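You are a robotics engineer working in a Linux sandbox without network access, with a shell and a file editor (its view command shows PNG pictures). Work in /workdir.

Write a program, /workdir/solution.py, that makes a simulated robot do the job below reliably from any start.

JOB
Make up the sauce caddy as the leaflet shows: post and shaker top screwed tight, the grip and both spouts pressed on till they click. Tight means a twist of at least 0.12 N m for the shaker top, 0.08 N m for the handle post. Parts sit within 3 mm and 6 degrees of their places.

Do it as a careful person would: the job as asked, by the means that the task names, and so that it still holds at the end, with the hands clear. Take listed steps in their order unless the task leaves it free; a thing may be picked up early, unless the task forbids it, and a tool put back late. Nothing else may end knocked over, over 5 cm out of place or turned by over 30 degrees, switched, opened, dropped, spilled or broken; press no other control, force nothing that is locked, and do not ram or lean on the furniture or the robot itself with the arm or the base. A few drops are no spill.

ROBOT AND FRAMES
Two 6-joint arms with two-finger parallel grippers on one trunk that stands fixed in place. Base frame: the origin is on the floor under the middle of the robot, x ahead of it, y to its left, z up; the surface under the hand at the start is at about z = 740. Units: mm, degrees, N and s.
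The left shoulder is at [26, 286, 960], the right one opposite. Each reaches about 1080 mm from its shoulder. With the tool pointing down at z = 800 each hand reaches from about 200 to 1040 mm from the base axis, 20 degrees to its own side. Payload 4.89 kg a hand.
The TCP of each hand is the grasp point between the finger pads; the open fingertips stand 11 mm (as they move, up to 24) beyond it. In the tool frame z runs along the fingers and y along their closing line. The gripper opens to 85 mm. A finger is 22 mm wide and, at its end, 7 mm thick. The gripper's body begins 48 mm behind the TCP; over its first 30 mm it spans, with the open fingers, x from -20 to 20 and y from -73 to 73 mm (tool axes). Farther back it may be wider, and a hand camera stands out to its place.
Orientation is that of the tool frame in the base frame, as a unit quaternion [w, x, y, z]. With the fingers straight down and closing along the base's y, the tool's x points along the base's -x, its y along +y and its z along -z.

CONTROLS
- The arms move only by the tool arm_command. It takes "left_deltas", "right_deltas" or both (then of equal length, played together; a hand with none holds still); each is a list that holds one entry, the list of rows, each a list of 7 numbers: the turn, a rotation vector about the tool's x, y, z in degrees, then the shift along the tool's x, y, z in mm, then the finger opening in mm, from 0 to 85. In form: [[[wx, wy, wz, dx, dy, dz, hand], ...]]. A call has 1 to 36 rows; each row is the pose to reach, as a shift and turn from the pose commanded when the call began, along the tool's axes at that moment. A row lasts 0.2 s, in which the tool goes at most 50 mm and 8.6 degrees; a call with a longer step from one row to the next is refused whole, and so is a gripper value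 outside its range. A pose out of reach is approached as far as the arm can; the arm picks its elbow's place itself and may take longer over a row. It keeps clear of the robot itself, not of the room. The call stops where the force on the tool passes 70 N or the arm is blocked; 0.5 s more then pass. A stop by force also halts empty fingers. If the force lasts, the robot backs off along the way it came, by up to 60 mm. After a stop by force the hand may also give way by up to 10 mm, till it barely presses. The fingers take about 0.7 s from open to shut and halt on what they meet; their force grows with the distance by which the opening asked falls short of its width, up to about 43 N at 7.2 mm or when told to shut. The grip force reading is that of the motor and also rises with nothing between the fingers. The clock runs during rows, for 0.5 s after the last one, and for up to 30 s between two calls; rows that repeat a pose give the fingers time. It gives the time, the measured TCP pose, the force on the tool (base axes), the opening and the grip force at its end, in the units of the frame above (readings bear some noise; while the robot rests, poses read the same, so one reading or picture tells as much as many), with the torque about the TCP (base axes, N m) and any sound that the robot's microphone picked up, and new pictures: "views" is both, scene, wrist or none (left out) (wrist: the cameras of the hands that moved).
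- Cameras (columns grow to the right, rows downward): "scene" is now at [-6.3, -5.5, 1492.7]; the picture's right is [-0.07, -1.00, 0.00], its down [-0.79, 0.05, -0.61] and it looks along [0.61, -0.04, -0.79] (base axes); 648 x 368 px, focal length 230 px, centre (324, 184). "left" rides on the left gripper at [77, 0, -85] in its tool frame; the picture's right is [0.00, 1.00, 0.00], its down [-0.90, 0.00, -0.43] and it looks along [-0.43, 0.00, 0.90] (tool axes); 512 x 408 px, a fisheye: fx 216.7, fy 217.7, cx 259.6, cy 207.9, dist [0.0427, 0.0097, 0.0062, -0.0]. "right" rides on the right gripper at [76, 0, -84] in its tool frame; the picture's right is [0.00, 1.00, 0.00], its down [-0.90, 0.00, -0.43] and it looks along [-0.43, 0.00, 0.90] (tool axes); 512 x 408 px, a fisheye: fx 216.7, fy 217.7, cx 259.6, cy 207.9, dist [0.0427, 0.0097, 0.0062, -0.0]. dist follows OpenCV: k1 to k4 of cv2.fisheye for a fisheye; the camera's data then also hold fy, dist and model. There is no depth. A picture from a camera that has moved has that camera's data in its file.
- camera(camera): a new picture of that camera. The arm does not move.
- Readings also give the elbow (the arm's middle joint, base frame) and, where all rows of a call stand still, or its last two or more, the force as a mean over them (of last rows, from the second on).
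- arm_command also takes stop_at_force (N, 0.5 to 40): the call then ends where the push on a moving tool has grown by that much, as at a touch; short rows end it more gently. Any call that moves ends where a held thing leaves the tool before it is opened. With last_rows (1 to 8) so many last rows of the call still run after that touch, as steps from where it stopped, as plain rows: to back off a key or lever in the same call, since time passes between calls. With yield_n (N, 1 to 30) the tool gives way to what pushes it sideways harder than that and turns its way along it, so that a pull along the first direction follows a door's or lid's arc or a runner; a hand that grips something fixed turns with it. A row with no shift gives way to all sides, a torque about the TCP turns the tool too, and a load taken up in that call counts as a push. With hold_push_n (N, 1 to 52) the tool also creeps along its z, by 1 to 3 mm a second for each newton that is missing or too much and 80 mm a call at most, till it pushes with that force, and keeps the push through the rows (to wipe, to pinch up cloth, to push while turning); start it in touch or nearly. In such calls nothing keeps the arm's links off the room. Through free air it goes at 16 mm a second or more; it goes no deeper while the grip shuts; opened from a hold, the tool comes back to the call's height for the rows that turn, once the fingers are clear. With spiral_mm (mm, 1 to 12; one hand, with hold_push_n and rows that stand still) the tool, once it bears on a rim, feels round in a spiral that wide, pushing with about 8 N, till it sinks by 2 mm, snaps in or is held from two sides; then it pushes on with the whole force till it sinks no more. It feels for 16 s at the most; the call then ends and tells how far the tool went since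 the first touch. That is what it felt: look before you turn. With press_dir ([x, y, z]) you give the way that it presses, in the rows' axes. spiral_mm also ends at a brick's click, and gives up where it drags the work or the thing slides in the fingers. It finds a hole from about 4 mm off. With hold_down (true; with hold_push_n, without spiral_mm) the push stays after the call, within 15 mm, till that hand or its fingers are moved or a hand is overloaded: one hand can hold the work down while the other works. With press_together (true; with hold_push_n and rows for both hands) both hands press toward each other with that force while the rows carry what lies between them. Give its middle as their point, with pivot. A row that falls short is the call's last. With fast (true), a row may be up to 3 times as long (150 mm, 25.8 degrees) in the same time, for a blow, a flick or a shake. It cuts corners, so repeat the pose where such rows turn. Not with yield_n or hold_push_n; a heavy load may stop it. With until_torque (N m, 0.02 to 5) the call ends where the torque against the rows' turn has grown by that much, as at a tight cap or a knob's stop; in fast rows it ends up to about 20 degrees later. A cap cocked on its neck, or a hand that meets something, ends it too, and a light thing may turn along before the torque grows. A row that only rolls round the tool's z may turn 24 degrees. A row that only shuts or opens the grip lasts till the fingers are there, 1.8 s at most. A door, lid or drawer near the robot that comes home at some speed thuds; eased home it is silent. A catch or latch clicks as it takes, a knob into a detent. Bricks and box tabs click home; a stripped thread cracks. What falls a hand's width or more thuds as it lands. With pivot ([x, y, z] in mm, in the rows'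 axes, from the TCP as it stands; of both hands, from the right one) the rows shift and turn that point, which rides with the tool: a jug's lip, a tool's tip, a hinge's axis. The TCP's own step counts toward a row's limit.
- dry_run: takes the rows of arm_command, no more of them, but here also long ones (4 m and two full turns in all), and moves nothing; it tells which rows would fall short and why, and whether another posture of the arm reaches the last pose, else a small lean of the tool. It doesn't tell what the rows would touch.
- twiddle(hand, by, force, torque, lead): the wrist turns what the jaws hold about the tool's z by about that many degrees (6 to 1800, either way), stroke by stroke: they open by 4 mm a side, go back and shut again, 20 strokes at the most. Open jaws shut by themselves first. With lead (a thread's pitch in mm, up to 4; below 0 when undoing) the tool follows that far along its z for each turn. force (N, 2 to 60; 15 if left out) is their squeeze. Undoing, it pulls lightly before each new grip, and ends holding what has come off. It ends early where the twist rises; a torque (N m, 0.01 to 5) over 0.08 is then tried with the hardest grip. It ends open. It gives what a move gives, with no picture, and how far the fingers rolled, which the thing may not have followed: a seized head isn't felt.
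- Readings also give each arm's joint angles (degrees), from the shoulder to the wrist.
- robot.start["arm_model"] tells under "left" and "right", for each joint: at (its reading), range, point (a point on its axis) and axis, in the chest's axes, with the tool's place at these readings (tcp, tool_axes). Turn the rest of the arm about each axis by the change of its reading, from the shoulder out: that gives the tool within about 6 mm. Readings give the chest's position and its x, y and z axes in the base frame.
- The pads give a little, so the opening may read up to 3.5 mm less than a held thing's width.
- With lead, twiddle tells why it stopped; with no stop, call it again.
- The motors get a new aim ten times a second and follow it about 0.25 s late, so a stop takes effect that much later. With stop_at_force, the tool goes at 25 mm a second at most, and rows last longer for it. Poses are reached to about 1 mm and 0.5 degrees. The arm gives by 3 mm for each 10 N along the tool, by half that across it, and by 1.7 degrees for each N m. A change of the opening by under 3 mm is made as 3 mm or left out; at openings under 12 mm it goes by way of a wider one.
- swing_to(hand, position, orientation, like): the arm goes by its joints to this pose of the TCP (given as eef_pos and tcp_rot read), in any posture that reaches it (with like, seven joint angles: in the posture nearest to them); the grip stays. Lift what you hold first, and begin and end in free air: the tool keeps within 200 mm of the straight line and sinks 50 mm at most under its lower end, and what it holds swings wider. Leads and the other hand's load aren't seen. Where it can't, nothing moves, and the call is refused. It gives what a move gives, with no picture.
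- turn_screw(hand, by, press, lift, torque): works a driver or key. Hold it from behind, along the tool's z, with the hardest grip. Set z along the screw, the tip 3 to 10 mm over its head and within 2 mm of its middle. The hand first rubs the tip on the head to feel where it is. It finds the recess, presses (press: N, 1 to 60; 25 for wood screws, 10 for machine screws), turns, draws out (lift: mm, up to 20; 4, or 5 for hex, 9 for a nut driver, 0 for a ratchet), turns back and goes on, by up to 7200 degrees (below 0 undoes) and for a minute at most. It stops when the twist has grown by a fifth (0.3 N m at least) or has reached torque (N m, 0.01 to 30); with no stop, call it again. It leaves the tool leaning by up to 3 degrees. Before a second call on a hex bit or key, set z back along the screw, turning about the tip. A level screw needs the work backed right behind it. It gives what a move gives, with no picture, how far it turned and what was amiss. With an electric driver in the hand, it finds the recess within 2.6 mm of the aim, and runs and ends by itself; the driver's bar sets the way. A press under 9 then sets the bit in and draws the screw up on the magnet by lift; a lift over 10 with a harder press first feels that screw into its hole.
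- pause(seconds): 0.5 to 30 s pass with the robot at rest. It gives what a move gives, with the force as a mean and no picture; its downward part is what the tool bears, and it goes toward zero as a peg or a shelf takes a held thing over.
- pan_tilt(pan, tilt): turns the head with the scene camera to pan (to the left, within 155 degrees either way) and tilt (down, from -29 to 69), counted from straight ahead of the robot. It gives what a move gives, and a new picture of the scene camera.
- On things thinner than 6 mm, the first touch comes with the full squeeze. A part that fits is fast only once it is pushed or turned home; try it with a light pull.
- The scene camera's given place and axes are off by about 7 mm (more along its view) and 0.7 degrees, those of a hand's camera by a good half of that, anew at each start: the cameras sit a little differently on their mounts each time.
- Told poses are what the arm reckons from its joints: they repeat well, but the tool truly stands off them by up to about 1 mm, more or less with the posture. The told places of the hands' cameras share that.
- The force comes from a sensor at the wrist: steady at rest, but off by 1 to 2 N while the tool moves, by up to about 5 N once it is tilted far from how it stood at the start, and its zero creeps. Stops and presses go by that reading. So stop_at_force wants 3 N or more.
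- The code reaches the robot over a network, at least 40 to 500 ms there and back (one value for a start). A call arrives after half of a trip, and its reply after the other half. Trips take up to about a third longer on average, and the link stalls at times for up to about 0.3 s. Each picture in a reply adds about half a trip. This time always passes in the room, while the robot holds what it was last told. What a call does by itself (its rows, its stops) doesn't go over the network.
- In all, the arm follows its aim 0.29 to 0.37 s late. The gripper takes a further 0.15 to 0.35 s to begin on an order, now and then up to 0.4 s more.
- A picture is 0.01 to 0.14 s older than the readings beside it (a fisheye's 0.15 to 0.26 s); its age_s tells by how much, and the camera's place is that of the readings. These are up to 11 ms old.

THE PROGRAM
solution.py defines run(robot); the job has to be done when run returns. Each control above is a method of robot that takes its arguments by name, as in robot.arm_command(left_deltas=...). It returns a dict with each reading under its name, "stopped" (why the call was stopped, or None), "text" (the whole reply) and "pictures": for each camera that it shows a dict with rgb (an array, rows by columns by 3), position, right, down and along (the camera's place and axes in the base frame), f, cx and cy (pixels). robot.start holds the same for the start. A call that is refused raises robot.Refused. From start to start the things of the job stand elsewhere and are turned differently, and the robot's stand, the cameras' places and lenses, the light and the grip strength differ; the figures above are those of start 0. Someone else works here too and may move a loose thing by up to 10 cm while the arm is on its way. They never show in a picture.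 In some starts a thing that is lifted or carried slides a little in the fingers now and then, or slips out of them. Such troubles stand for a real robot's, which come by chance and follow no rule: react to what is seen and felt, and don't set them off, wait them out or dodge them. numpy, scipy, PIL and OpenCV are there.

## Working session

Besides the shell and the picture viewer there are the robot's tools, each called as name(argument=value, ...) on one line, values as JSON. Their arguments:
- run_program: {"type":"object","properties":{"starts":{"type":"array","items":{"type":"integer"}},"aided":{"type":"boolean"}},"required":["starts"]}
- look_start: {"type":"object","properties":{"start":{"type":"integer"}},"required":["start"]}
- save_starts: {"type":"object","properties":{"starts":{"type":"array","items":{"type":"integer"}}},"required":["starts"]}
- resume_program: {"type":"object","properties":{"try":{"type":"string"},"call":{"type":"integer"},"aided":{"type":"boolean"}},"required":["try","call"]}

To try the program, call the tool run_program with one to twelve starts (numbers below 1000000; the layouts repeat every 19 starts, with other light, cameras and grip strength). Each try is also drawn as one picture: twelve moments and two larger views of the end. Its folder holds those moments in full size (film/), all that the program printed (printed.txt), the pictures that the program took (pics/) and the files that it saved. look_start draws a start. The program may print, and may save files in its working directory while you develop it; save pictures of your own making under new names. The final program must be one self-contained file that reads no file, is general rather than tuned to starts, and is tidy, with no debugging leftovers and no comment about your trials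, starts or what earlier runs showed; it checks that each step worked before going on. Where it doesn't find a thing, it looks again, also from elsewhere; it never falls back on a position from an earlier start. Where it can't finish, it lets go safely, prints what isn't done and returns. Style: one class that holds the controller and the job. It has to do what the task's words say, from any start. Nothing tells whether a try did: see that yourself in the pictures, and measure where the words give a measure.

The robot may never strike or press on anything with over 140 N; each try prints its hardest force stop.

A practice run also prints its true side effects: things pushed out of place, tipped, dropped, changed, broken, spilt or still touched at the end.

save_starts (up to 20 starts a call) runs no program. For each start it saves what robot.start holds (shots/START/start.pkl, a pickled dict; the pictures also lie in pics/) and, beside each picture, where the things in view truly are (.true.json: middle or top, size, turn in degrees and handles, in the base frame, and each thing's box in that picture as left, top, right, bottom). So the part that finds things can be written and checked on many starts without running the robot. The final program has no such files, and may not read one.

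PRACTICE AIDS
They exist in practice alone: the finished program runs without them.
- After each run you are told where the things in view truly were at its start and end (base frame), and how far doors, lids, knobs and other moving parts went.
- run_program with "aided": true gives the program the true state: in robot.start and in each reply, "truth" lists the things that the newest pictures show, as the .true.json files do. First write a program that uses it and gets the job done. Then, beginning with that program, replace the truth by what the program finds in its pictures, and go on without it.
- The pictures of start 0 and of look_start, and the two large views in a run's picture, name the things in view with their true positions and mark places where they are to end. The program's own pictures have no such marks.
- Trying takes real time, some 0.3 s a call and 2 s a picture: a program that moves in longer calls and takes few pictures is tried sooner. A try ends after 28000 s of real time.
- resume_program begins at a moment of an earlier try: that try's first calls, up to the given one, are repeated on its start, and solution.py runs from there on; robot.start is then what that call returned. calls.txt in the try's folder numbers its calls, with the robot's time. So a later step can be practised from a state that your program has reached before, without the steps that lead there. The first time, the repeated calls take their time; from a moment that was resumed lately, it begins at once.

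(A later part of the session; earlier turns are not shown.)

View /tmp/a.png

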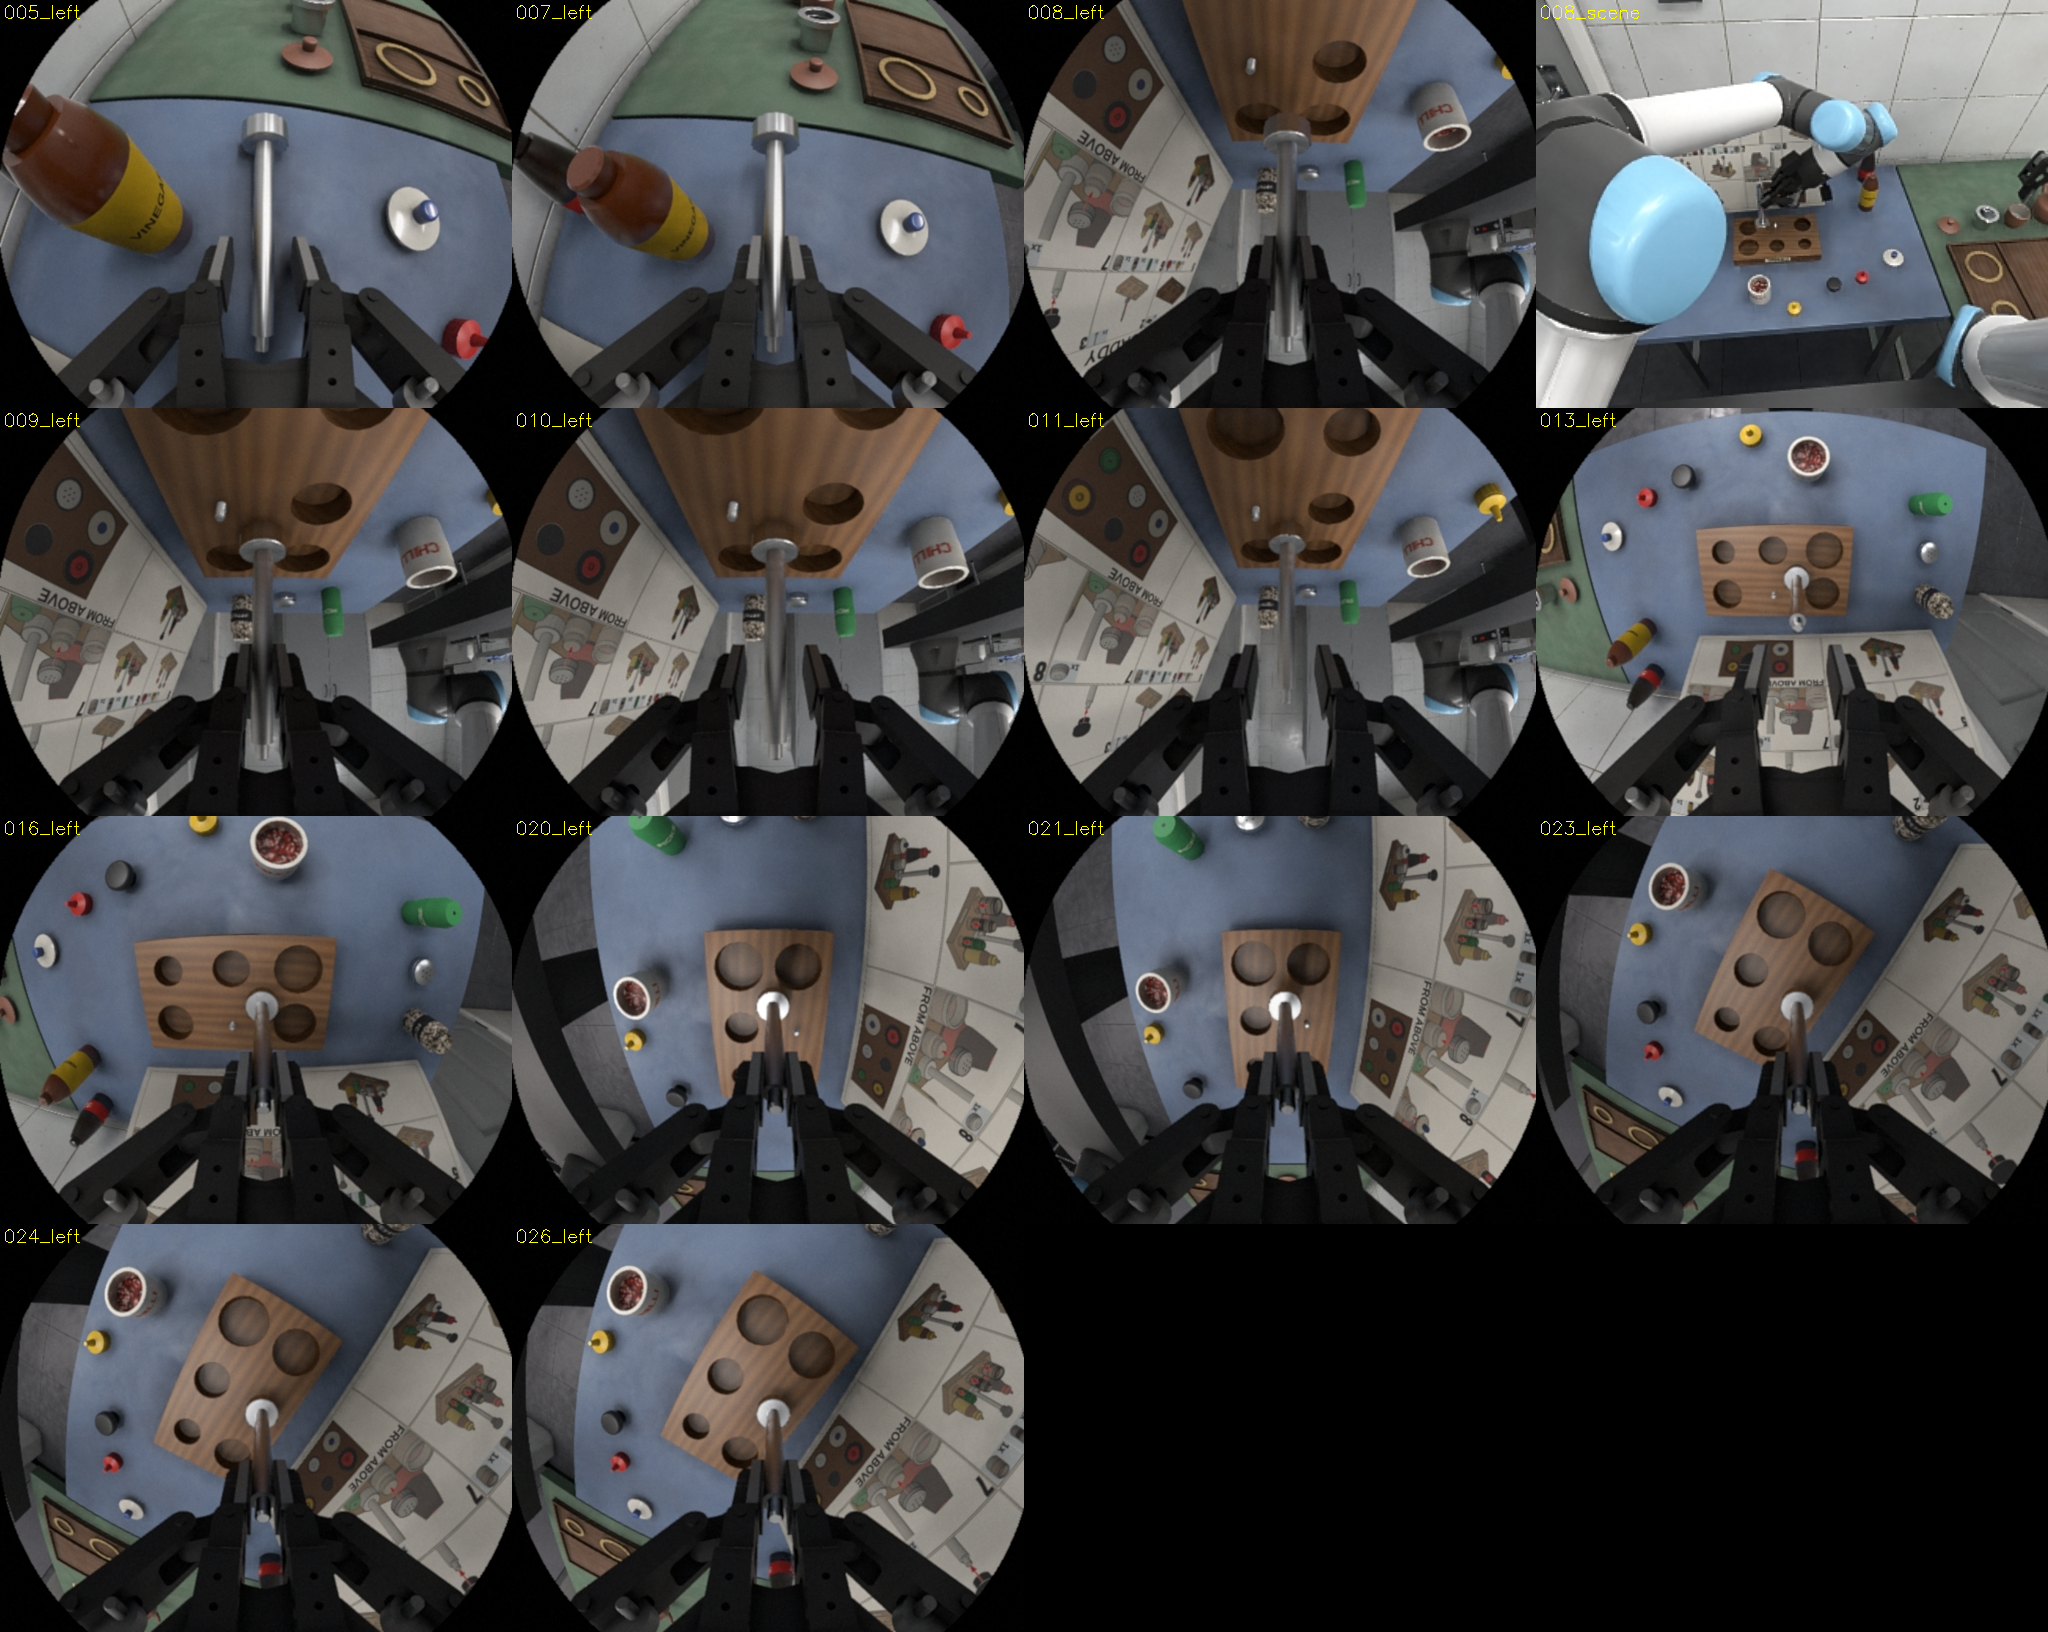

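```bash
cd /workdir && ls -la . dev runs && cat dev/core0.py
```

```text
.:
total 44
drwxr-xr-x  7 agent agent  4096 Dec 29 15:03 .
drwxr-xr-x 22 root  root   4096 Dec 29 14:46 ..
drwxr-xr-x  2 agent agent  4096 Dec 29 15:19 dev
drwxr-xr-x  2 agent agent  4096 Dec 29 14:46 pics
drwxr-xr-x  9 agent agent  4096 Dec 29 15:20 runs
drwxr-xr-x 21 agent agent  4096 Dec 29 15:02 shots
-rw-r--r--  1 agent agent 15832 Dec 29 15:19 solution.py
drwxr-xr-x  3 agent agent  4096 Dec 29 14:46 start0

dev:
total 76
drwxr-xr-x 2 agent agent  4096 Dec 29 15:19 .
drwxr-xr-x 7 agent agent  4096 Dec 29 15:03 ..
-rw-r--r-- 1 agent agent  2571 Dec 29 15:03 base.py
-rw-r--r-- 1 agent agent  3374 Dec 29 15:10 calib0.py
-rw-r--r-- 1 agent agent 13786 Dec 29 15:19 core0.py
-rw-r--r-- 1 agent agent   689 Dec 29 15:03 e1.py
-rw-r--r-- 1 agent agent  1392 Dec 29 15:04 e2.py
-rw-r--r-- 1 agent agent  1721 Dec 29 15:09 e3.py
-rw-r--r-- 1 agent agent  2427 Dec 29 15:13 e4.py
-rw-r--r-- 1 agent agent  2046 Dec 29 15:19 e5.py
-rw-r--r-- 1 agent agent  3101 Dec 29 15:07 fitcaddy.py
-rw-r--r-- 1 agent agent   293 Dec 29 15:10 m0.pkl
-rw-r--r-- 1 agent agent  2455 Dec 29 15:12 prof.py
-rw-r--r-- 1 agent agent   446 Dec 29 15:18 sheet.py
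-rw-r--r-- 1 agent agent   633 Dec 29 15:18 t_plan.py
-rw-r--r-- 1 agent agent  1383 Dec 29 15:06 viz.py

runs:
total 36
drwxr-xr-x 9 agent agent 4096 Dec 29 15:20 .
drwxr-xr-x 7 agent agent 4096 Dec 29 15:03 ..
drwxr-xr-x 3 agent agent 4096 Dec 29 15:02 002_start17
drwxr-xr-x 4 agent agent 4096 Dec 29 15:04 003_start0
drwxr-xr-x 4 agent agent 4096 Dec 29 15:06 004_start0
drwxr-xr-x 4 agent agent 4096 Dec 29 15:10 005_start0
drwxr-xr-x 4 agent agent 4096 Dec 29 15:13 006_start0
drwxr-xr-x 4 agent agent 4096 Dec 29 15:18 007_start0
drwxr-xr-x 4 agent agent 4096 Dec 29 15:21 008_start0
import cv2, pickle, time
import numpy as np
from scipy.spatial.transform import Rotation
np.set_printoptions(suppress=True,precision=2,linewidth=200)

TABLE = 740.0
DECK = TABLE + 30.0
HANDS = ("left", "right")
SEATS = {"soy": (-68, 30), "vinegar": (68, 30), "pot": (-68, -30), "shaker": (0, -30), "picks": (68, -30), "post": (0, 30)}
SPOUT = [(14, 0), (14, 15), (4.5, 19), (2.3, 33)]
SHAPES = {
    "soy": [(21, 0), (23, 2), (23, 48), (19.5, 72), (12.5, 98), (8.3, 98), (8.3, 108)],
    "vinegar": [(19, 0), (21, 2), (21, 83), (17.5, 96), (12, 108), (8.3, 108), (8.3, 118)],
    "pot": [(22, 0), (24, 2), (24, 52)],
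    "shaker": [(16.5, 0), (18, 2), (18, 61), (16, 63), (13.2, 63), (13.2, 73)],
    "picks": [(14, 0), (15.5, 2), (15.5, 64), (12, 72)],
    "lid": [(18, 0), (18, 6), (24, 6), (24, 9), (6.5, 15), (7.5, 25), (6, 28)],
    "grip": [(11, 0), (11, 13), (17, 16), (17, 23), (14, 26)],
    "red": SPOUT, "yellow": SPOUT,
    "top": [(17.5, 0), (17.5, 12), (12, 16.5), (3, 18)],
    "post": [(16, 0), (16, 16), (7, 16), (7, 136), (4, 136), (4, 146)],
}

def heading(yaw):
    a = np.radians(yaw)
    return np.stack([np.cos(a), np.sin(a), np.zeros_like(a)], -1)

def tool_axes(pose):
    pose = np.asarray(pose, float)
    ahead, side = heading(pose[..., 3]), heading(pose[..., 3] + 90)
    lean = np.radians(pose[..., 4])[..., None]
    along = ahead * np.sin(lean) - np.array([0, 0, 1.0]) * np.cos(lean)
    return np.stack([np.cross(side, along), side, along], -1)

def tip_reach(opening):
    return np.sqrt(57.5 ** 2 - (opening / 2 - 5.7) ** 2) - 33.2

def box_points(x, y, z, pitch=7.0):
    axes = [np.linspace(a, b, int(np.ceil(abs(b - a) / pitch)) + 1) for a, b in (x, y, z)]
    grid = np.stack(np.meshgrid(*axes, indexing="ij"), -1)
    shell = np.ones(grid.shape[:3], bool)
    shell[1:-1, 1:-1, 1:-1] = False
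    return grid[shell]

def hand_points(opening):
    h, e = opening / 2, tip_reach(opening)
    knuckle = 62 + opening * 0.13
    finger = [box_points((-11, 11), (h, h + 7.5), (e - 6, e), 8), box_points((-11, 11), (h, h + 13), (e - 38, e - 6), 11),
              box_points((-16, 16), (h, h + 31), (e - 52, e - 41), 11)]
    for t in np.linspace(0, 1, 5):
        y, z = (1 - t) * (h + 31) + t * knuckle, (1 - t) * (e - 50) + t * (-62 - opening * 0.3)
        finger.append(box_points((-19, 19), (10, y), (z, z), 12))
    finger = np.vstack(finger)
    ring = heading(np.arange(0, 360, 15.0))
    body = [ring * 39 + [0, 0, z] for z in (-100, -130, -160, -200, -250, -295)]
    extras = [box_points((-55, -28), (-16, 16), (-123, -82), 11), box_points((60, 98), (-18, 18), (-118, -80), 13)]
    return np.vstack([finger, finger * [1, -1, 1], *body, *extras])

def solid_points(name):
    ring = heading(np.arange(0, 360, 30.0))
    r, z = np.array(SHAPES[name], float).T
    zs = np.unique(np.r_[z, np.arange(0, z[-1], 12)])
    return np.vstack([ring * max(np.interp([k - .01, k + .01], z + np.arange(len(z)) * 1e-6, r)) + [0, 0, k] for k in zs])

class Job:
    def __init__(self, robot):
        self.robot = robot; self.now = robot.start; self.log = []
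        self.opening = {h: 85.0 if robot.start[h + '_gripper_width'] > 83 else robot.start[h + '_gripper_width'] for h in HANDS}
        self.base = {'left': np.array([60, 420, 960.]), 'right': np.array([60, -420, 960.])}
        self.parts = {}; self.truth = {}; self.load = {}
        self.note(robot.start)
    def note(self, rep):
        if 'left_eef_pos' in rep: self.now = rep
        for x in rep.get('truth') or []: self.truth[x['name']] = x
        if rep.get('pictures'): self.log.append(dict(rep))
        return rep
    def save(self): pickle.dump(self.log, open('log.pkl', 'wb'))
    def show(self, h, tag=''):
        l = self.now
        print(tag, 't', l['time_s'], h, self.pose(h), 'F', l[h+'_contact_force'], 'T', l[h+'_ft_torque'], 'w', l[h+'_gripper_width'], 'ff', l[h+'_finger_force'], {k: v for k, v in l.items() if not k.startswith(('left_', 'right_', 'chest', 'head','left joints','right joints','stopped')) and k not in ('text', 'pictures', 'truth', 'time_s', 'arm_model')}, (l['stopped'] or '')[:110])
    def frame(self, hand):
        w, x, y, z = self.now[hand + "_tcp_rot"]
        return np.array(self.now[hand + "_eef_pos"], float), Rotation.from_quat([x, y, z, w]).as_matrix()
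    def pose(self, hand):
        p, axes = self.frame(hand)
        yaw = np.degrees(np.arctan2(-axes[0, 1], axes[1, 1]))
        q = self.now[hand + "_joint angles"]
        rough = q[6] - q[0] if hand == "left" else q[0] - q[6]
        yaw += 360 * np.round((rough - yaw) / 360)
        return np.r_[p, yaw, np.degrees(np.arctan2(axes[:, 2] @ heading(yaw), -axes[2, 2]))]
    def arm(self, hand, poses):
        poses = np.atleast_2d(poses); axes = tool_axes(poses)
        wrist = poses[:, :3] - 242 * axes[:, :, 2]
        d = wrist - self.base[hand]; s = -1 if hand == 'left' else 1
        bearing = np.degrees(np.arctan2(d[:, 1], d[:, 0]) - s * np.arcsin(np.minimum(134 / np.hypot(d[:, 0], d[:, 1]), 1)))
        ahead, side = heading(bearing), heading(bearing + 90)
        link = np.cross(axes[:, :, 2], side); sine = np.linalg.norm(link, axis=1); link /= sine[:, None] + 1e-9
        middle = wrist - 100 * link
        span = np.hypot(np.sum((middle - self.base[hand]) * ahead, 1), middle[:, 2] - self.base[hand][2])
        elbow = np.degrees(np.arccos(np.clip((span ** 2 - 425 ** 2 - 392 ** 2) / (2 * 425 * 392), -1, 1)))
        roll = np.degrees(np.arctan2(np.sum(link * axes[:, :, 1], 1), -np.sum(link * axes[:, :, 0], 1))) * -1
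        roll += 360 * np.round((poses[:, 3] - bearing - roll) / 360)
        margin = np.min([elbow - 15, 152 - elbow, np.degrees(np.arcsin(np.minimum(sine, 1))) - 20, 170 - abs(roll)], 0)
        outer = middle - s * 127 * side
        balls = np.stack([middle + s * 15 * side, middle - 20 * link, (middle + wrist) / 2, (middle + outer) / 2, outer, outer - s * 20 * side], 1)
        return margin, balls
    def seat(self, name):
        x, y, yaw = self.caddy; u, v = SEATS[name]
        return np.array([x, y, DECK]) + u * heading(yaw) + v * heading(yaw + 90)
    def columns(self, skip):
        out = []
        for n, (o, a) in self.parts.items():
            if n in skip: continue
            r, z = np.array(SHAPES[n], float).T
            if a[2] > .9:
                for k in range(1, len(r)):
                    if z[k] > z[k - 1]: out.append([o[0], o[1], max(r[k], r[k - 1]), o[2] + z[k]])
            else:
                for t in np.arange(3, z[-1], 8):
                    c = o + a * t; rr = np.interp(t, z + np.arange(len(z)) * 1e-6, r); out.append([c[0], c[1], rr + 1, c[2] + rr])
        s = self.seat('post'); out.append([s[0], s[1], 3, DECK + 12])
        return np.array(out)
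    def room_gap(self, P, skip):
        x, y, z = P[..., 0], P[..., 1], P[..., 2]
        gap = self.wall - x
        lx, ly, lyaw = self.leaflet; n = heading(lyaw)
        u = (x - lx) * n[0] + (y - ly) * n[1]; v = abs(-(x - lx) * n[1] + (y - ly) * n[0])
        gap = np.minimum(gap, np.maximum(np.maximum(-u * .966 + (z - TABLE) * .259, v - 210), z - TABLE - 290))
        if 'caddy' not in skip:
            cx, cy, cyaw = self.caddy; n = heading(cyaw)
            u = abs((x - cx) * n[0] + (y - cy) * n[1]); v = abs(-(x - cx) * n[1] + (y - cy) * n[0])
            gap = np.minimum(gap, np.maximum(np.maximum(u - 105, v - 64), z - DECK))
        lo, hi = P.reshape(-1, 3).min(0), P.reshape(-1, 3).max(0)
        for cx, cy, r, top in self.columns(skip):
            if top < lo[2] - 30 or not (lo[0] - r - 30 < cx < hi[0] + r + 30 and lo[1] - r - 30 < cy < hi[1] + r + 30): continue
            gap = np.minimum(gap, np.maximum(np.hypot(x - cx, y - cy) - r, z - top))
        return gap
    def clearance(self, hand, poses, opening, skip=(), load=None):
        poses = np.atleast_2d(poses); pts = hand_points(opening)
        if load is not None: pts = np.vstack([pts, load])
        P = (np.einsum('mij,nj->mni', tool_axes(poses), pts) + poses[:, None, :3]).astype(np.float32)
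        margin, balls = self.arm(hand, poses)
        body = pts[:, 2] < -30
        gap = np.minimum(self.room_gap(P, skip).min(1), P[:, body, 2].min(1) - TABLE)
        gap = np.minimum(gap, np.minimum(self.room_gap(balls, skip), balls[..., 2] - TABLE).min(1) - 48)
        return np.where(margin > 0, np.minimum(gap, 30), margin - 100)
    def chain(self, poses, step=45, turn=8.0):
        out = [np.asarray(poses[0], float)]
        for b in poses[1:]:
            a = out[-1]; d = np.asarray(b, float) - a
            n = max(1, int(np.ceil(max(np.linalg.norm(d[:3]) / step, np.hypot(d[3], d[4]) / turn))))
            out += [a + d * k / n for k in range(1, n + 1)]
        return np.array(out[1:])
    def send(self, hand, rows, **kw):
        return self.note(self.robot.arm_command(**{hand + '_deltas': [[[float(v) for v in r] for r in rows]]}, **kw))
    def rows(self, hand, poses):
        p, axes = self.frame(hand)
        turn = Rotation.from_matrix(axes.T @ tool_axes(poses)).as_rotvec(degrees=True)
        return np.c_[turn, (poses[:, :3] - p) @ axes, np.full(len(poses), self.opening[hand])]
    def move(self, hand, *poses, step=45, turn=8.0, opening=None, **kw):
        if opening is not None: self.opening[hand] = opening
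        path = self.chain([self.pose(hand), *poses], step, turn)
        while len(path):
            n = 21 if np.ptp(path[:36, 3]) + np.ptp(path[:36, 4]) > 160 else 36
            part, path = path[:n], path[n:]
            rep = self.send(hand, self.rows(hand, part), **(kw if not len(path) else {k: v for k, v in kw.items() if k != 'views'}))
            if rep['stopped']: break
        return rep
    def fingers(self, hand, opening, **kw):
        self.opening[hand] = opening
        return self.send(hand, [[0, 0, 0, 0, 0, 0, opening]], **kw)
    def route(self, hand, a, b, opening, skip=(), load=None):
        best = None
        for height in np.arange(max(a[2], b[2]), 1120, 20):
            for back in (0, 70, 140):
                a1, b1 = a.copy(), b.copy(); a1[2] = b1[2] = height
                pts = [a1, b1]
                if back:
                    a2, b2 = a1.copy(), b1.copy(); lim = max(a[0], b[0]) - back
                    a2[0] = min(a[0], lim); b2[0] = min(b[0], lim); pts = [a1, a2, b2, b1]
                c = self.clearance(hand, np.vstack([a1, self.chain(pts, 15, 8)]), opening, skip, load).min()
                if c >= 18: return pts + [b]
                if best is None or c > best[0] + 1: best = (c, pts + [b])
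        print('route tight', best[0])
        return best[1]
    def travel(self, hand, pose, skip=(), **kw):
        op = kw.get('opening', self.opening[hand])
        return self.move(hand, *self.route(hand, self.pose(hand), np.asarray(pose, float), max(op, self.load.get(hand, (0, 0))[1]), skip, self.load.get(hand, (None,))[0]), **kw)
    def from_truth(self):
        N = {'soy bottle': 'soy', 'vinegar bottle': 'vinegar', 'chilli pot': 'pot', 'pepper shaker': 'shaker', 'toothpick holder': 'picks', 'chilli pot lid': 'lid', 'handle post': 'post', 'handle grip': 'grip', 'red spout': 'red', 'yellow spout': 'yellow', 'shaker top': 'top'}
        for k, n in N.items():
            t = self.truth.get(k)
            if not t: continue
            a = heading(t['yaw']) * np.sin(np.radians(t['tilt'])) + [0, 0, np.cos(np.radians(t['tilt']))]
            self.parts[n] = (np.array(t['centre']) - a * SHAPES[n][-1][1] / 2, a)
        t = self.truth['wooden caddy']; self.caddy = np.array([*t['centre'][:2], t['yaw']])
        t = self.truth['caddy leaflet']; self.leaflet = np.array([*(np.array(t['centre']) - 73 * heading(t['yaw'] + 90))[:2], t['yaw'] + 90]); self.wall = t['centre'][0] + 78
    def hold_pose(self, point, yaw, lean, width):
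        yaw, lean = np.broadcast_arrays(np.asarray(yaw, float), np.asarray(lean, float))
        pose = np.concatenate([np.zeros(yaw.shape + (3,)), yaw[..., None], lean[..., None]], -1)
        pose[..., :3] = point - tool_axes(pose)[..., 2] * tip_reach(width)
        return pose
    def plan_stand(self):
        o, a = self.parts['post']; az = np.degrees(np.arctan2(a[1], a[0])); el = np.degrees(np.arcsin(a[2]))
        yaws = np.arange(-150, 151, 20.); picks = []; out = []
        for hand in HANDS:
            for way, leans in ((1, (-45, -35, -25, -15, 0)), (-1, (25, 15, 0))):
                for yaw in az + (0 if way > 0 else 180) + np.array([-360, 0, 360]):
                    if abs(yaw) > 230: continue
                    for lean in leans:
                        for s in (40, 50, 60, 72, 85, 100):
                            low = o + a * s; low[2] = TABLE + 1.5 + 11 * abs(np.sin(np.radians(lean)))
                            pick = self.hold_pose(low, yaw, lean, 14)
                            g = self.clearance(hand, pick, 30, ('post',))[0]
                            if g > 1: picks.append((min(g, 15) - abs(s - 50) / 4, hand, way, pick, g, s))
        picks.sort(key=lambda t: -t[0])
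        x, y, cy = self.caddy
        spots = [np.array([x, y, DECK]) + u * heading(cy) + 6 * heading(cy + 90) for u in (-31, 31)]
        for sc0, hand, way, pick, g, s in picks[:60]:
            foot = tool_axes(pick).T @ (o - pick[:3]); up = pick[4] + way * (90 - el)
            for i, spot in enumerate(spots):
                st = np.c_[np.zeros((len(yaws), 3)), yaws, np.full(len(yaws), up)]
                st[:, :3] = spot - tool_axes(st) @ foot
                g2 = self.clearance(hand, st, 34, ('post',)); m = self.arm(hand, st)[0]
                sc = sc0 + np.minimum(g2, 15) + np.minimum(m, 20) / 4 - abs(yaws - pick[3]) / 100
                k = np.argmax(sc); out.append((sc[k], hand, pick, st[k], foot, g, g2[k], i, s))
        out.sort(key=lambda t: -t[0])
        return out
```

```bash
cd /workdir && cat dev/e5.py && cat dev/viz.py && cat dev/calib0.py && cat dev/sheet.py && cat runs/008_start0/calls.txt
```

```text
def run(robot):
    j=Job(robot); j.from_truth(); j.caddy=np.array([530.05,-10.8,-89.7])
    PARK={'left':[400,500,1020,0,0],'right':[400,-500,1020,0,0]}
    j.move('left',[500,200,1050,0,0],PARK['left']); j.move('right',PARK['right'])
    _,h,pick,st,foot,*_=j.plan_stand()[0]
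    up=np.array([0,0,1.,0,0])
    j.travel(h,pick+up*30,opening=34); j.show(h,'over')
    j.move(h,pick,step=5,stop_at_force=6,views='wrist'); j.show(h,'down')
    j.fingers(h,0); j.show(h,'shut')
    o,a=j.parts.pop('post'); p,R=j.frame(h)
    Q=Rotation.align_vectors([a],[[0,0,1]])[0].as_matrix()
    j.load[h]=((solid_points('post')@Q.T+o-p)@R,12)
    j.move(h,pick+up*30,step=10,views='wrist'); j.show(h,'lift'); print(j.truth['handle post'])
    j.travel(h,st+up*35,views='both'); j.show(h,'above well')
    j.move(h,st-up*8,step=4,stop_at_force=4,views='wrist'); j.show(h,'stood'); print(st,j.truth['handle post'])
    j.fingers(h,34,views='wrist'); j.show(h,'open'); j.load.pop(h)
    c=st[:3]+tool_axes(st)@foot; j.parts['post']=(c,np.array([0,0,1.]))
    back=j.pose(h); back[:3]-=tool_axes(back)[:,2]*45; j.move(h,back,step=15,views='wrist')
    print(j.truth['handle post'],c)
    c[:2]=j.truth['handle post']['centre'][:2]
    g=j.hold_pose(c+[0,0,110],0,0,12)
    j.travel(h,g+up*70,views='wrist',opening=34)
    j.move(h,g,step=5,stop_at_force=5); j.show(h,'top')
    j.fingers(h,0,views='wrist'); j.show(h,'shut');print(j.truth['handle post'])
    j.fingers(h,30); j.move(h,g+[0,0,0,-90,0]); j.fingers(h,0,views='wrist'); j.show(h,'shut2');print(j.truth['handle post'])
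    g=j.pose(h); j.move(h,g+up*20,step=15,views='wrist'); j.show(h,'lift'); print(j.truth['handle post'])
    t=j.hold_pose(j.seat('post')+[0,0,110],-60,0,12)
    j.move(h,t+up*25); j.move(h,t+up*16,views='wrist'); j.show(h,'hover'); print(t)
    j.move(h,t,step=2,stop_at_force=4,views='wrist'); j.show(h,'touch');print(j.truth['handle post'])
    j.send(h,[[0,0,0,0,0,0,0]]*3,hold_push_n=8,spiral_mm=4,views='wrist'); j.show(h,'spiral');print(j.truth['handle post'])
    j.save()
import cv2, numpy as np, pickle, json, glob
def load(png):
    c=json.load(open(png[:-4]+'.json'))
    c={k:(np.array(v) if isinstance(v,list) else v) for k,v in c.items()}
    c['rgb']=cv2.imread(png)[:,:,::-1].copy(); return c
def proj(c,P):
    d=np.asarray(P,float)-c['position']
    x,y,z=d@c['right'],d@c['down'],d@c['along']
    if c.get('model')=='fisheye':
        r=np.hypot(x,y)+1e-9; t=np.arctan2(r,z); k=c['dist']
        td=t*(1+k[0]*t**2+k[1]*t**4+k[2]*t**6+k[3]*t**8)
        return np.stack([c['cx']+c['f']*td*x/r,c['cy']+c['fy']*td*y/r],-1)
    return np.stack([c['cx']+c['f']*x/z,c['cy']+c['f']*y/z],-1)
def plane(c,o,ex,ey,w,h,s):
    u,v=np.meshgrid(np.arange(int(w*s))/s-w/2,np.arange(int(h*s))/s-h/2)
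    P=np.asarray(o,float)+u[...,None]*np.asarray(ex)+v[...,None]*np.asarray(ey)
    m=proj(c,P).astype(np.float32)
    return cv2.remap(c['rgb'],m[...,0],m[...,1],cv2.INTER_CUBIC)
def save(n,im): cv2.imwrite(n,im[:,:,::-1])
def grid(ims,n):
    ims=list(ims)
    while len(ims)%n: ims.append(ims[0]*0)
    return np.vstack([np.hstack(ims[i:i+n]) for i in range(0,len(ims),n)])
def pinhole(c,target,half,px=480,up=(0,0,1)):
    d=np.asarray(target,float)-c['position']; d/=np.linalg.norm(d)
    if abs(d[2])>0.9: up=-c['down']
    ex=np.cross(d,up); ex/=np.linalg.norm(ex); ey=np.cross(d,ex)
    return plane(c,target,ex,ey,2*half,2*half,px/(2*half))[:px,:px]
import sys; sys.path.insert(0,'dev')
from viz import *
from base import *
np.set_printoptions(suppress=True,linewidth=150)
from scipy.optimize import least_squares
from scipy.ndimage import map_coordinates, gaussian_filter1d
def fix(c,m):
    M=np.stack([c['right'],c['down'],c['along']],1)
    M2=M@rotv(m[3:6]); d=dict(c); d['position']=c['position']+M@m[:3]; d['right'],d['down'],d['along']=M2.T
    return d
W=np.array([[-68,30,23.72],[68,30,21.72],[-68,-30,24.75],[0,-30,18.75],[68,-30,16.25]],float)
def model(x):
    pts=[];nrm=[];ids=[]
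    a=np.linspace(0,2*np.pi,48,endpoint=False); e=np.stack([np.cos(a),np.sin(a)],1)
    for i,w in enumerate(W): pts.append(w[:2]+w[2]*e); nrm.append(e); ids+= [i]*48
    t=np.linspace(-.9,.9,40)
    for k,(n,h,l) in enumerate([((1,0),105,64),((-1,0),105,64),((0,1),64,105),((0,-1),64,105)]):
        n=np.array(n,float); pts.append(n*h+np.outer(t*l,[-n[1],n[0]])); nrm.append(np.tile(n,(40,1))); ids+=[5+k]*40
    P=np.vstack(pts);N=np.vstack(nrm); R=rotv([0,0,x[2]])[:,:2]
    return P@R.T+[x[0],x[1],770],N@R.T,np.array(ids)
def calib(V,x):
  for it,rng in enumerate([8,6,4,3,2,2]):
    P,N,ids=model(x); obs=[]
    for c in V:
        d=fix(c,x[3:]); p=proj(d,P); T=np.cross([0,0,1],N); t=proj(d,P+T*.1)-p; t/=np.linalg.norm(t,axis=1)[:,None]
        n=np.stack([t[:,1],-t[:,0]],1); n*=np.sign(np.sum(n*(proj(d,P+N*.1)-p),1))[:,None]
        s=np.arange(-rng-1,rng+1.01,.25); q=p[:,None]+s[None,:,None]*n[:,None]
        im=c['rgb'].astype(np.float32); g=im[...,0]; br=im[...,2]-im[...,0]
        pr=np.where((ids<5)[:,None],map_coordinates(g,[q[...,1],q[...,0]],order=3),map_coordinates(br,[q[...,1],q[...,0]],order=3))
        gr=gaussian_filter1d(pr,3,axis=1,order=1)*4
        k=np.argmax(gr[:,4:-4],1)+4; I=np.arange(len(k)); a,b,cc=gr[I,k-1],gr[I,k],gr[I,k+1]
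        off=s[k]+.25*np.clip((a-cc)/(2*(a-2*b+cc)-1e-9),-.5,.5)
        ok=(b>4)&(k>4)&(k<len(s)-5)&((ids<5)|(np.sum(N*(c['position']-P),1)<0))
        obs.append((ok,p+off[:,None]*n,n))
    def res(x):
        P,N,ids=model(x)
        return np.concatenate([np.sum((proj(fix(c,x[3:]),P[ok])-q[ok])*n[ok],1) for c,(ok,q,n) in zip(V,obs)])
    o=least_squares(res,x,loss='soft_l1',f_scale=.3); x=o.x
  print(len(o.fun),np.median(abs(o.fun)),np.round(x,2))
  return x
if __name__=='__main__':
    L=pickle.load(open('runs/005_start0/log.pkl','rb'))[1:]
    ml=calib([r['pictures']['left'] for r in L[:5]],np.r_[530,-11,-90,np.zeros(6)])[3:]
    L4=pickle.load(open('runs/004_start0/log.pkl','rb'))[1:]
    mr=calib([r['pictures']['right'] for r in L4[:8]],np.r_[530,-11,-90,np.zeros(6)])[3:]
    pickle.dump({'left':ml,'right':mr},open('dev/m0.pkl','wb'))
    ims=[]
    for r in L:
        if r['tag'][0]!='hand': continue
        c=fix(r['pictures']['left'],ml); p=np.array(r['right_eef_pos'])
        im=np.clip(plane(c,p+[0,0,70],[-1,0,0],[0,0,-1],240,220,2.5)*1.6,0,255).astype(np.uint8).copy()
        for k in range(-120,121,20):
            cv2.line(im,(int(300+k*2.5),0),(int(300+k*2.5),550),(255,255,0) if k==0 else (0,160,0),1)
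        for k in range(-40,181,20):
            y=int(275-(k-70)*2.5); cv2.line(im,(0,y),(600,y),(255,255,0) if k==0 else (0,160,0),1)
        ims.append(im); print(c['position']-p)
    save('/tmp/a.png',grid(ims,3))
    save('/tmp/b.png',grid([r['pictures'][r['tag'][0]]['rgb'] for r in L[5:] if r['tag'][0]!='hand'],4))
import sys; sys.path.insert(0,'dev')
from viz import *
d=sys.argv[1]; fs=[f for f in sorted(glob.glob(d+'/pics/*.png')) if not f.split('/')[-1].startswith('000')]
if len(sys.argv)>2: fs=eval('fs['+sys.argv[2]+']')
ims=[]
for f in fs:
    im=cv2.imread(f)
    if im.shape[0]!=408: im=cv2.resize(im[40:300,160:486],(512,408))
    cv2.putText(im,f.split('/')[-1][:-4],(3,18),0,.6,(0,255,255),1); ims.append(im)
cv2.imwrite('/tmp/a.png',grid(ims,4))
1 3.1 s arm_command
2 4.7 s arm_command
3 10.5 s arm_command
4 12.3 s arm_command
5 13.8 s arm_command
6 15.1 s arm_command
7 19.6 s arm_command
8 22.5 s arm_command
9 23.8 s arm_command
10 25.1 s arm_command
11 28.9 s arm_command
12 32.6 s arm_command
13 34.1 s arm_command
14 35.4 s arm_command
15 38.4 s arm_command
16 39.9 s arm_command
17 41.0 s arm_command
18 42.5 s arm_command
19 43.3 s arm_command
20 45.8 s arm_command
21 63.1 s arm_command
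```

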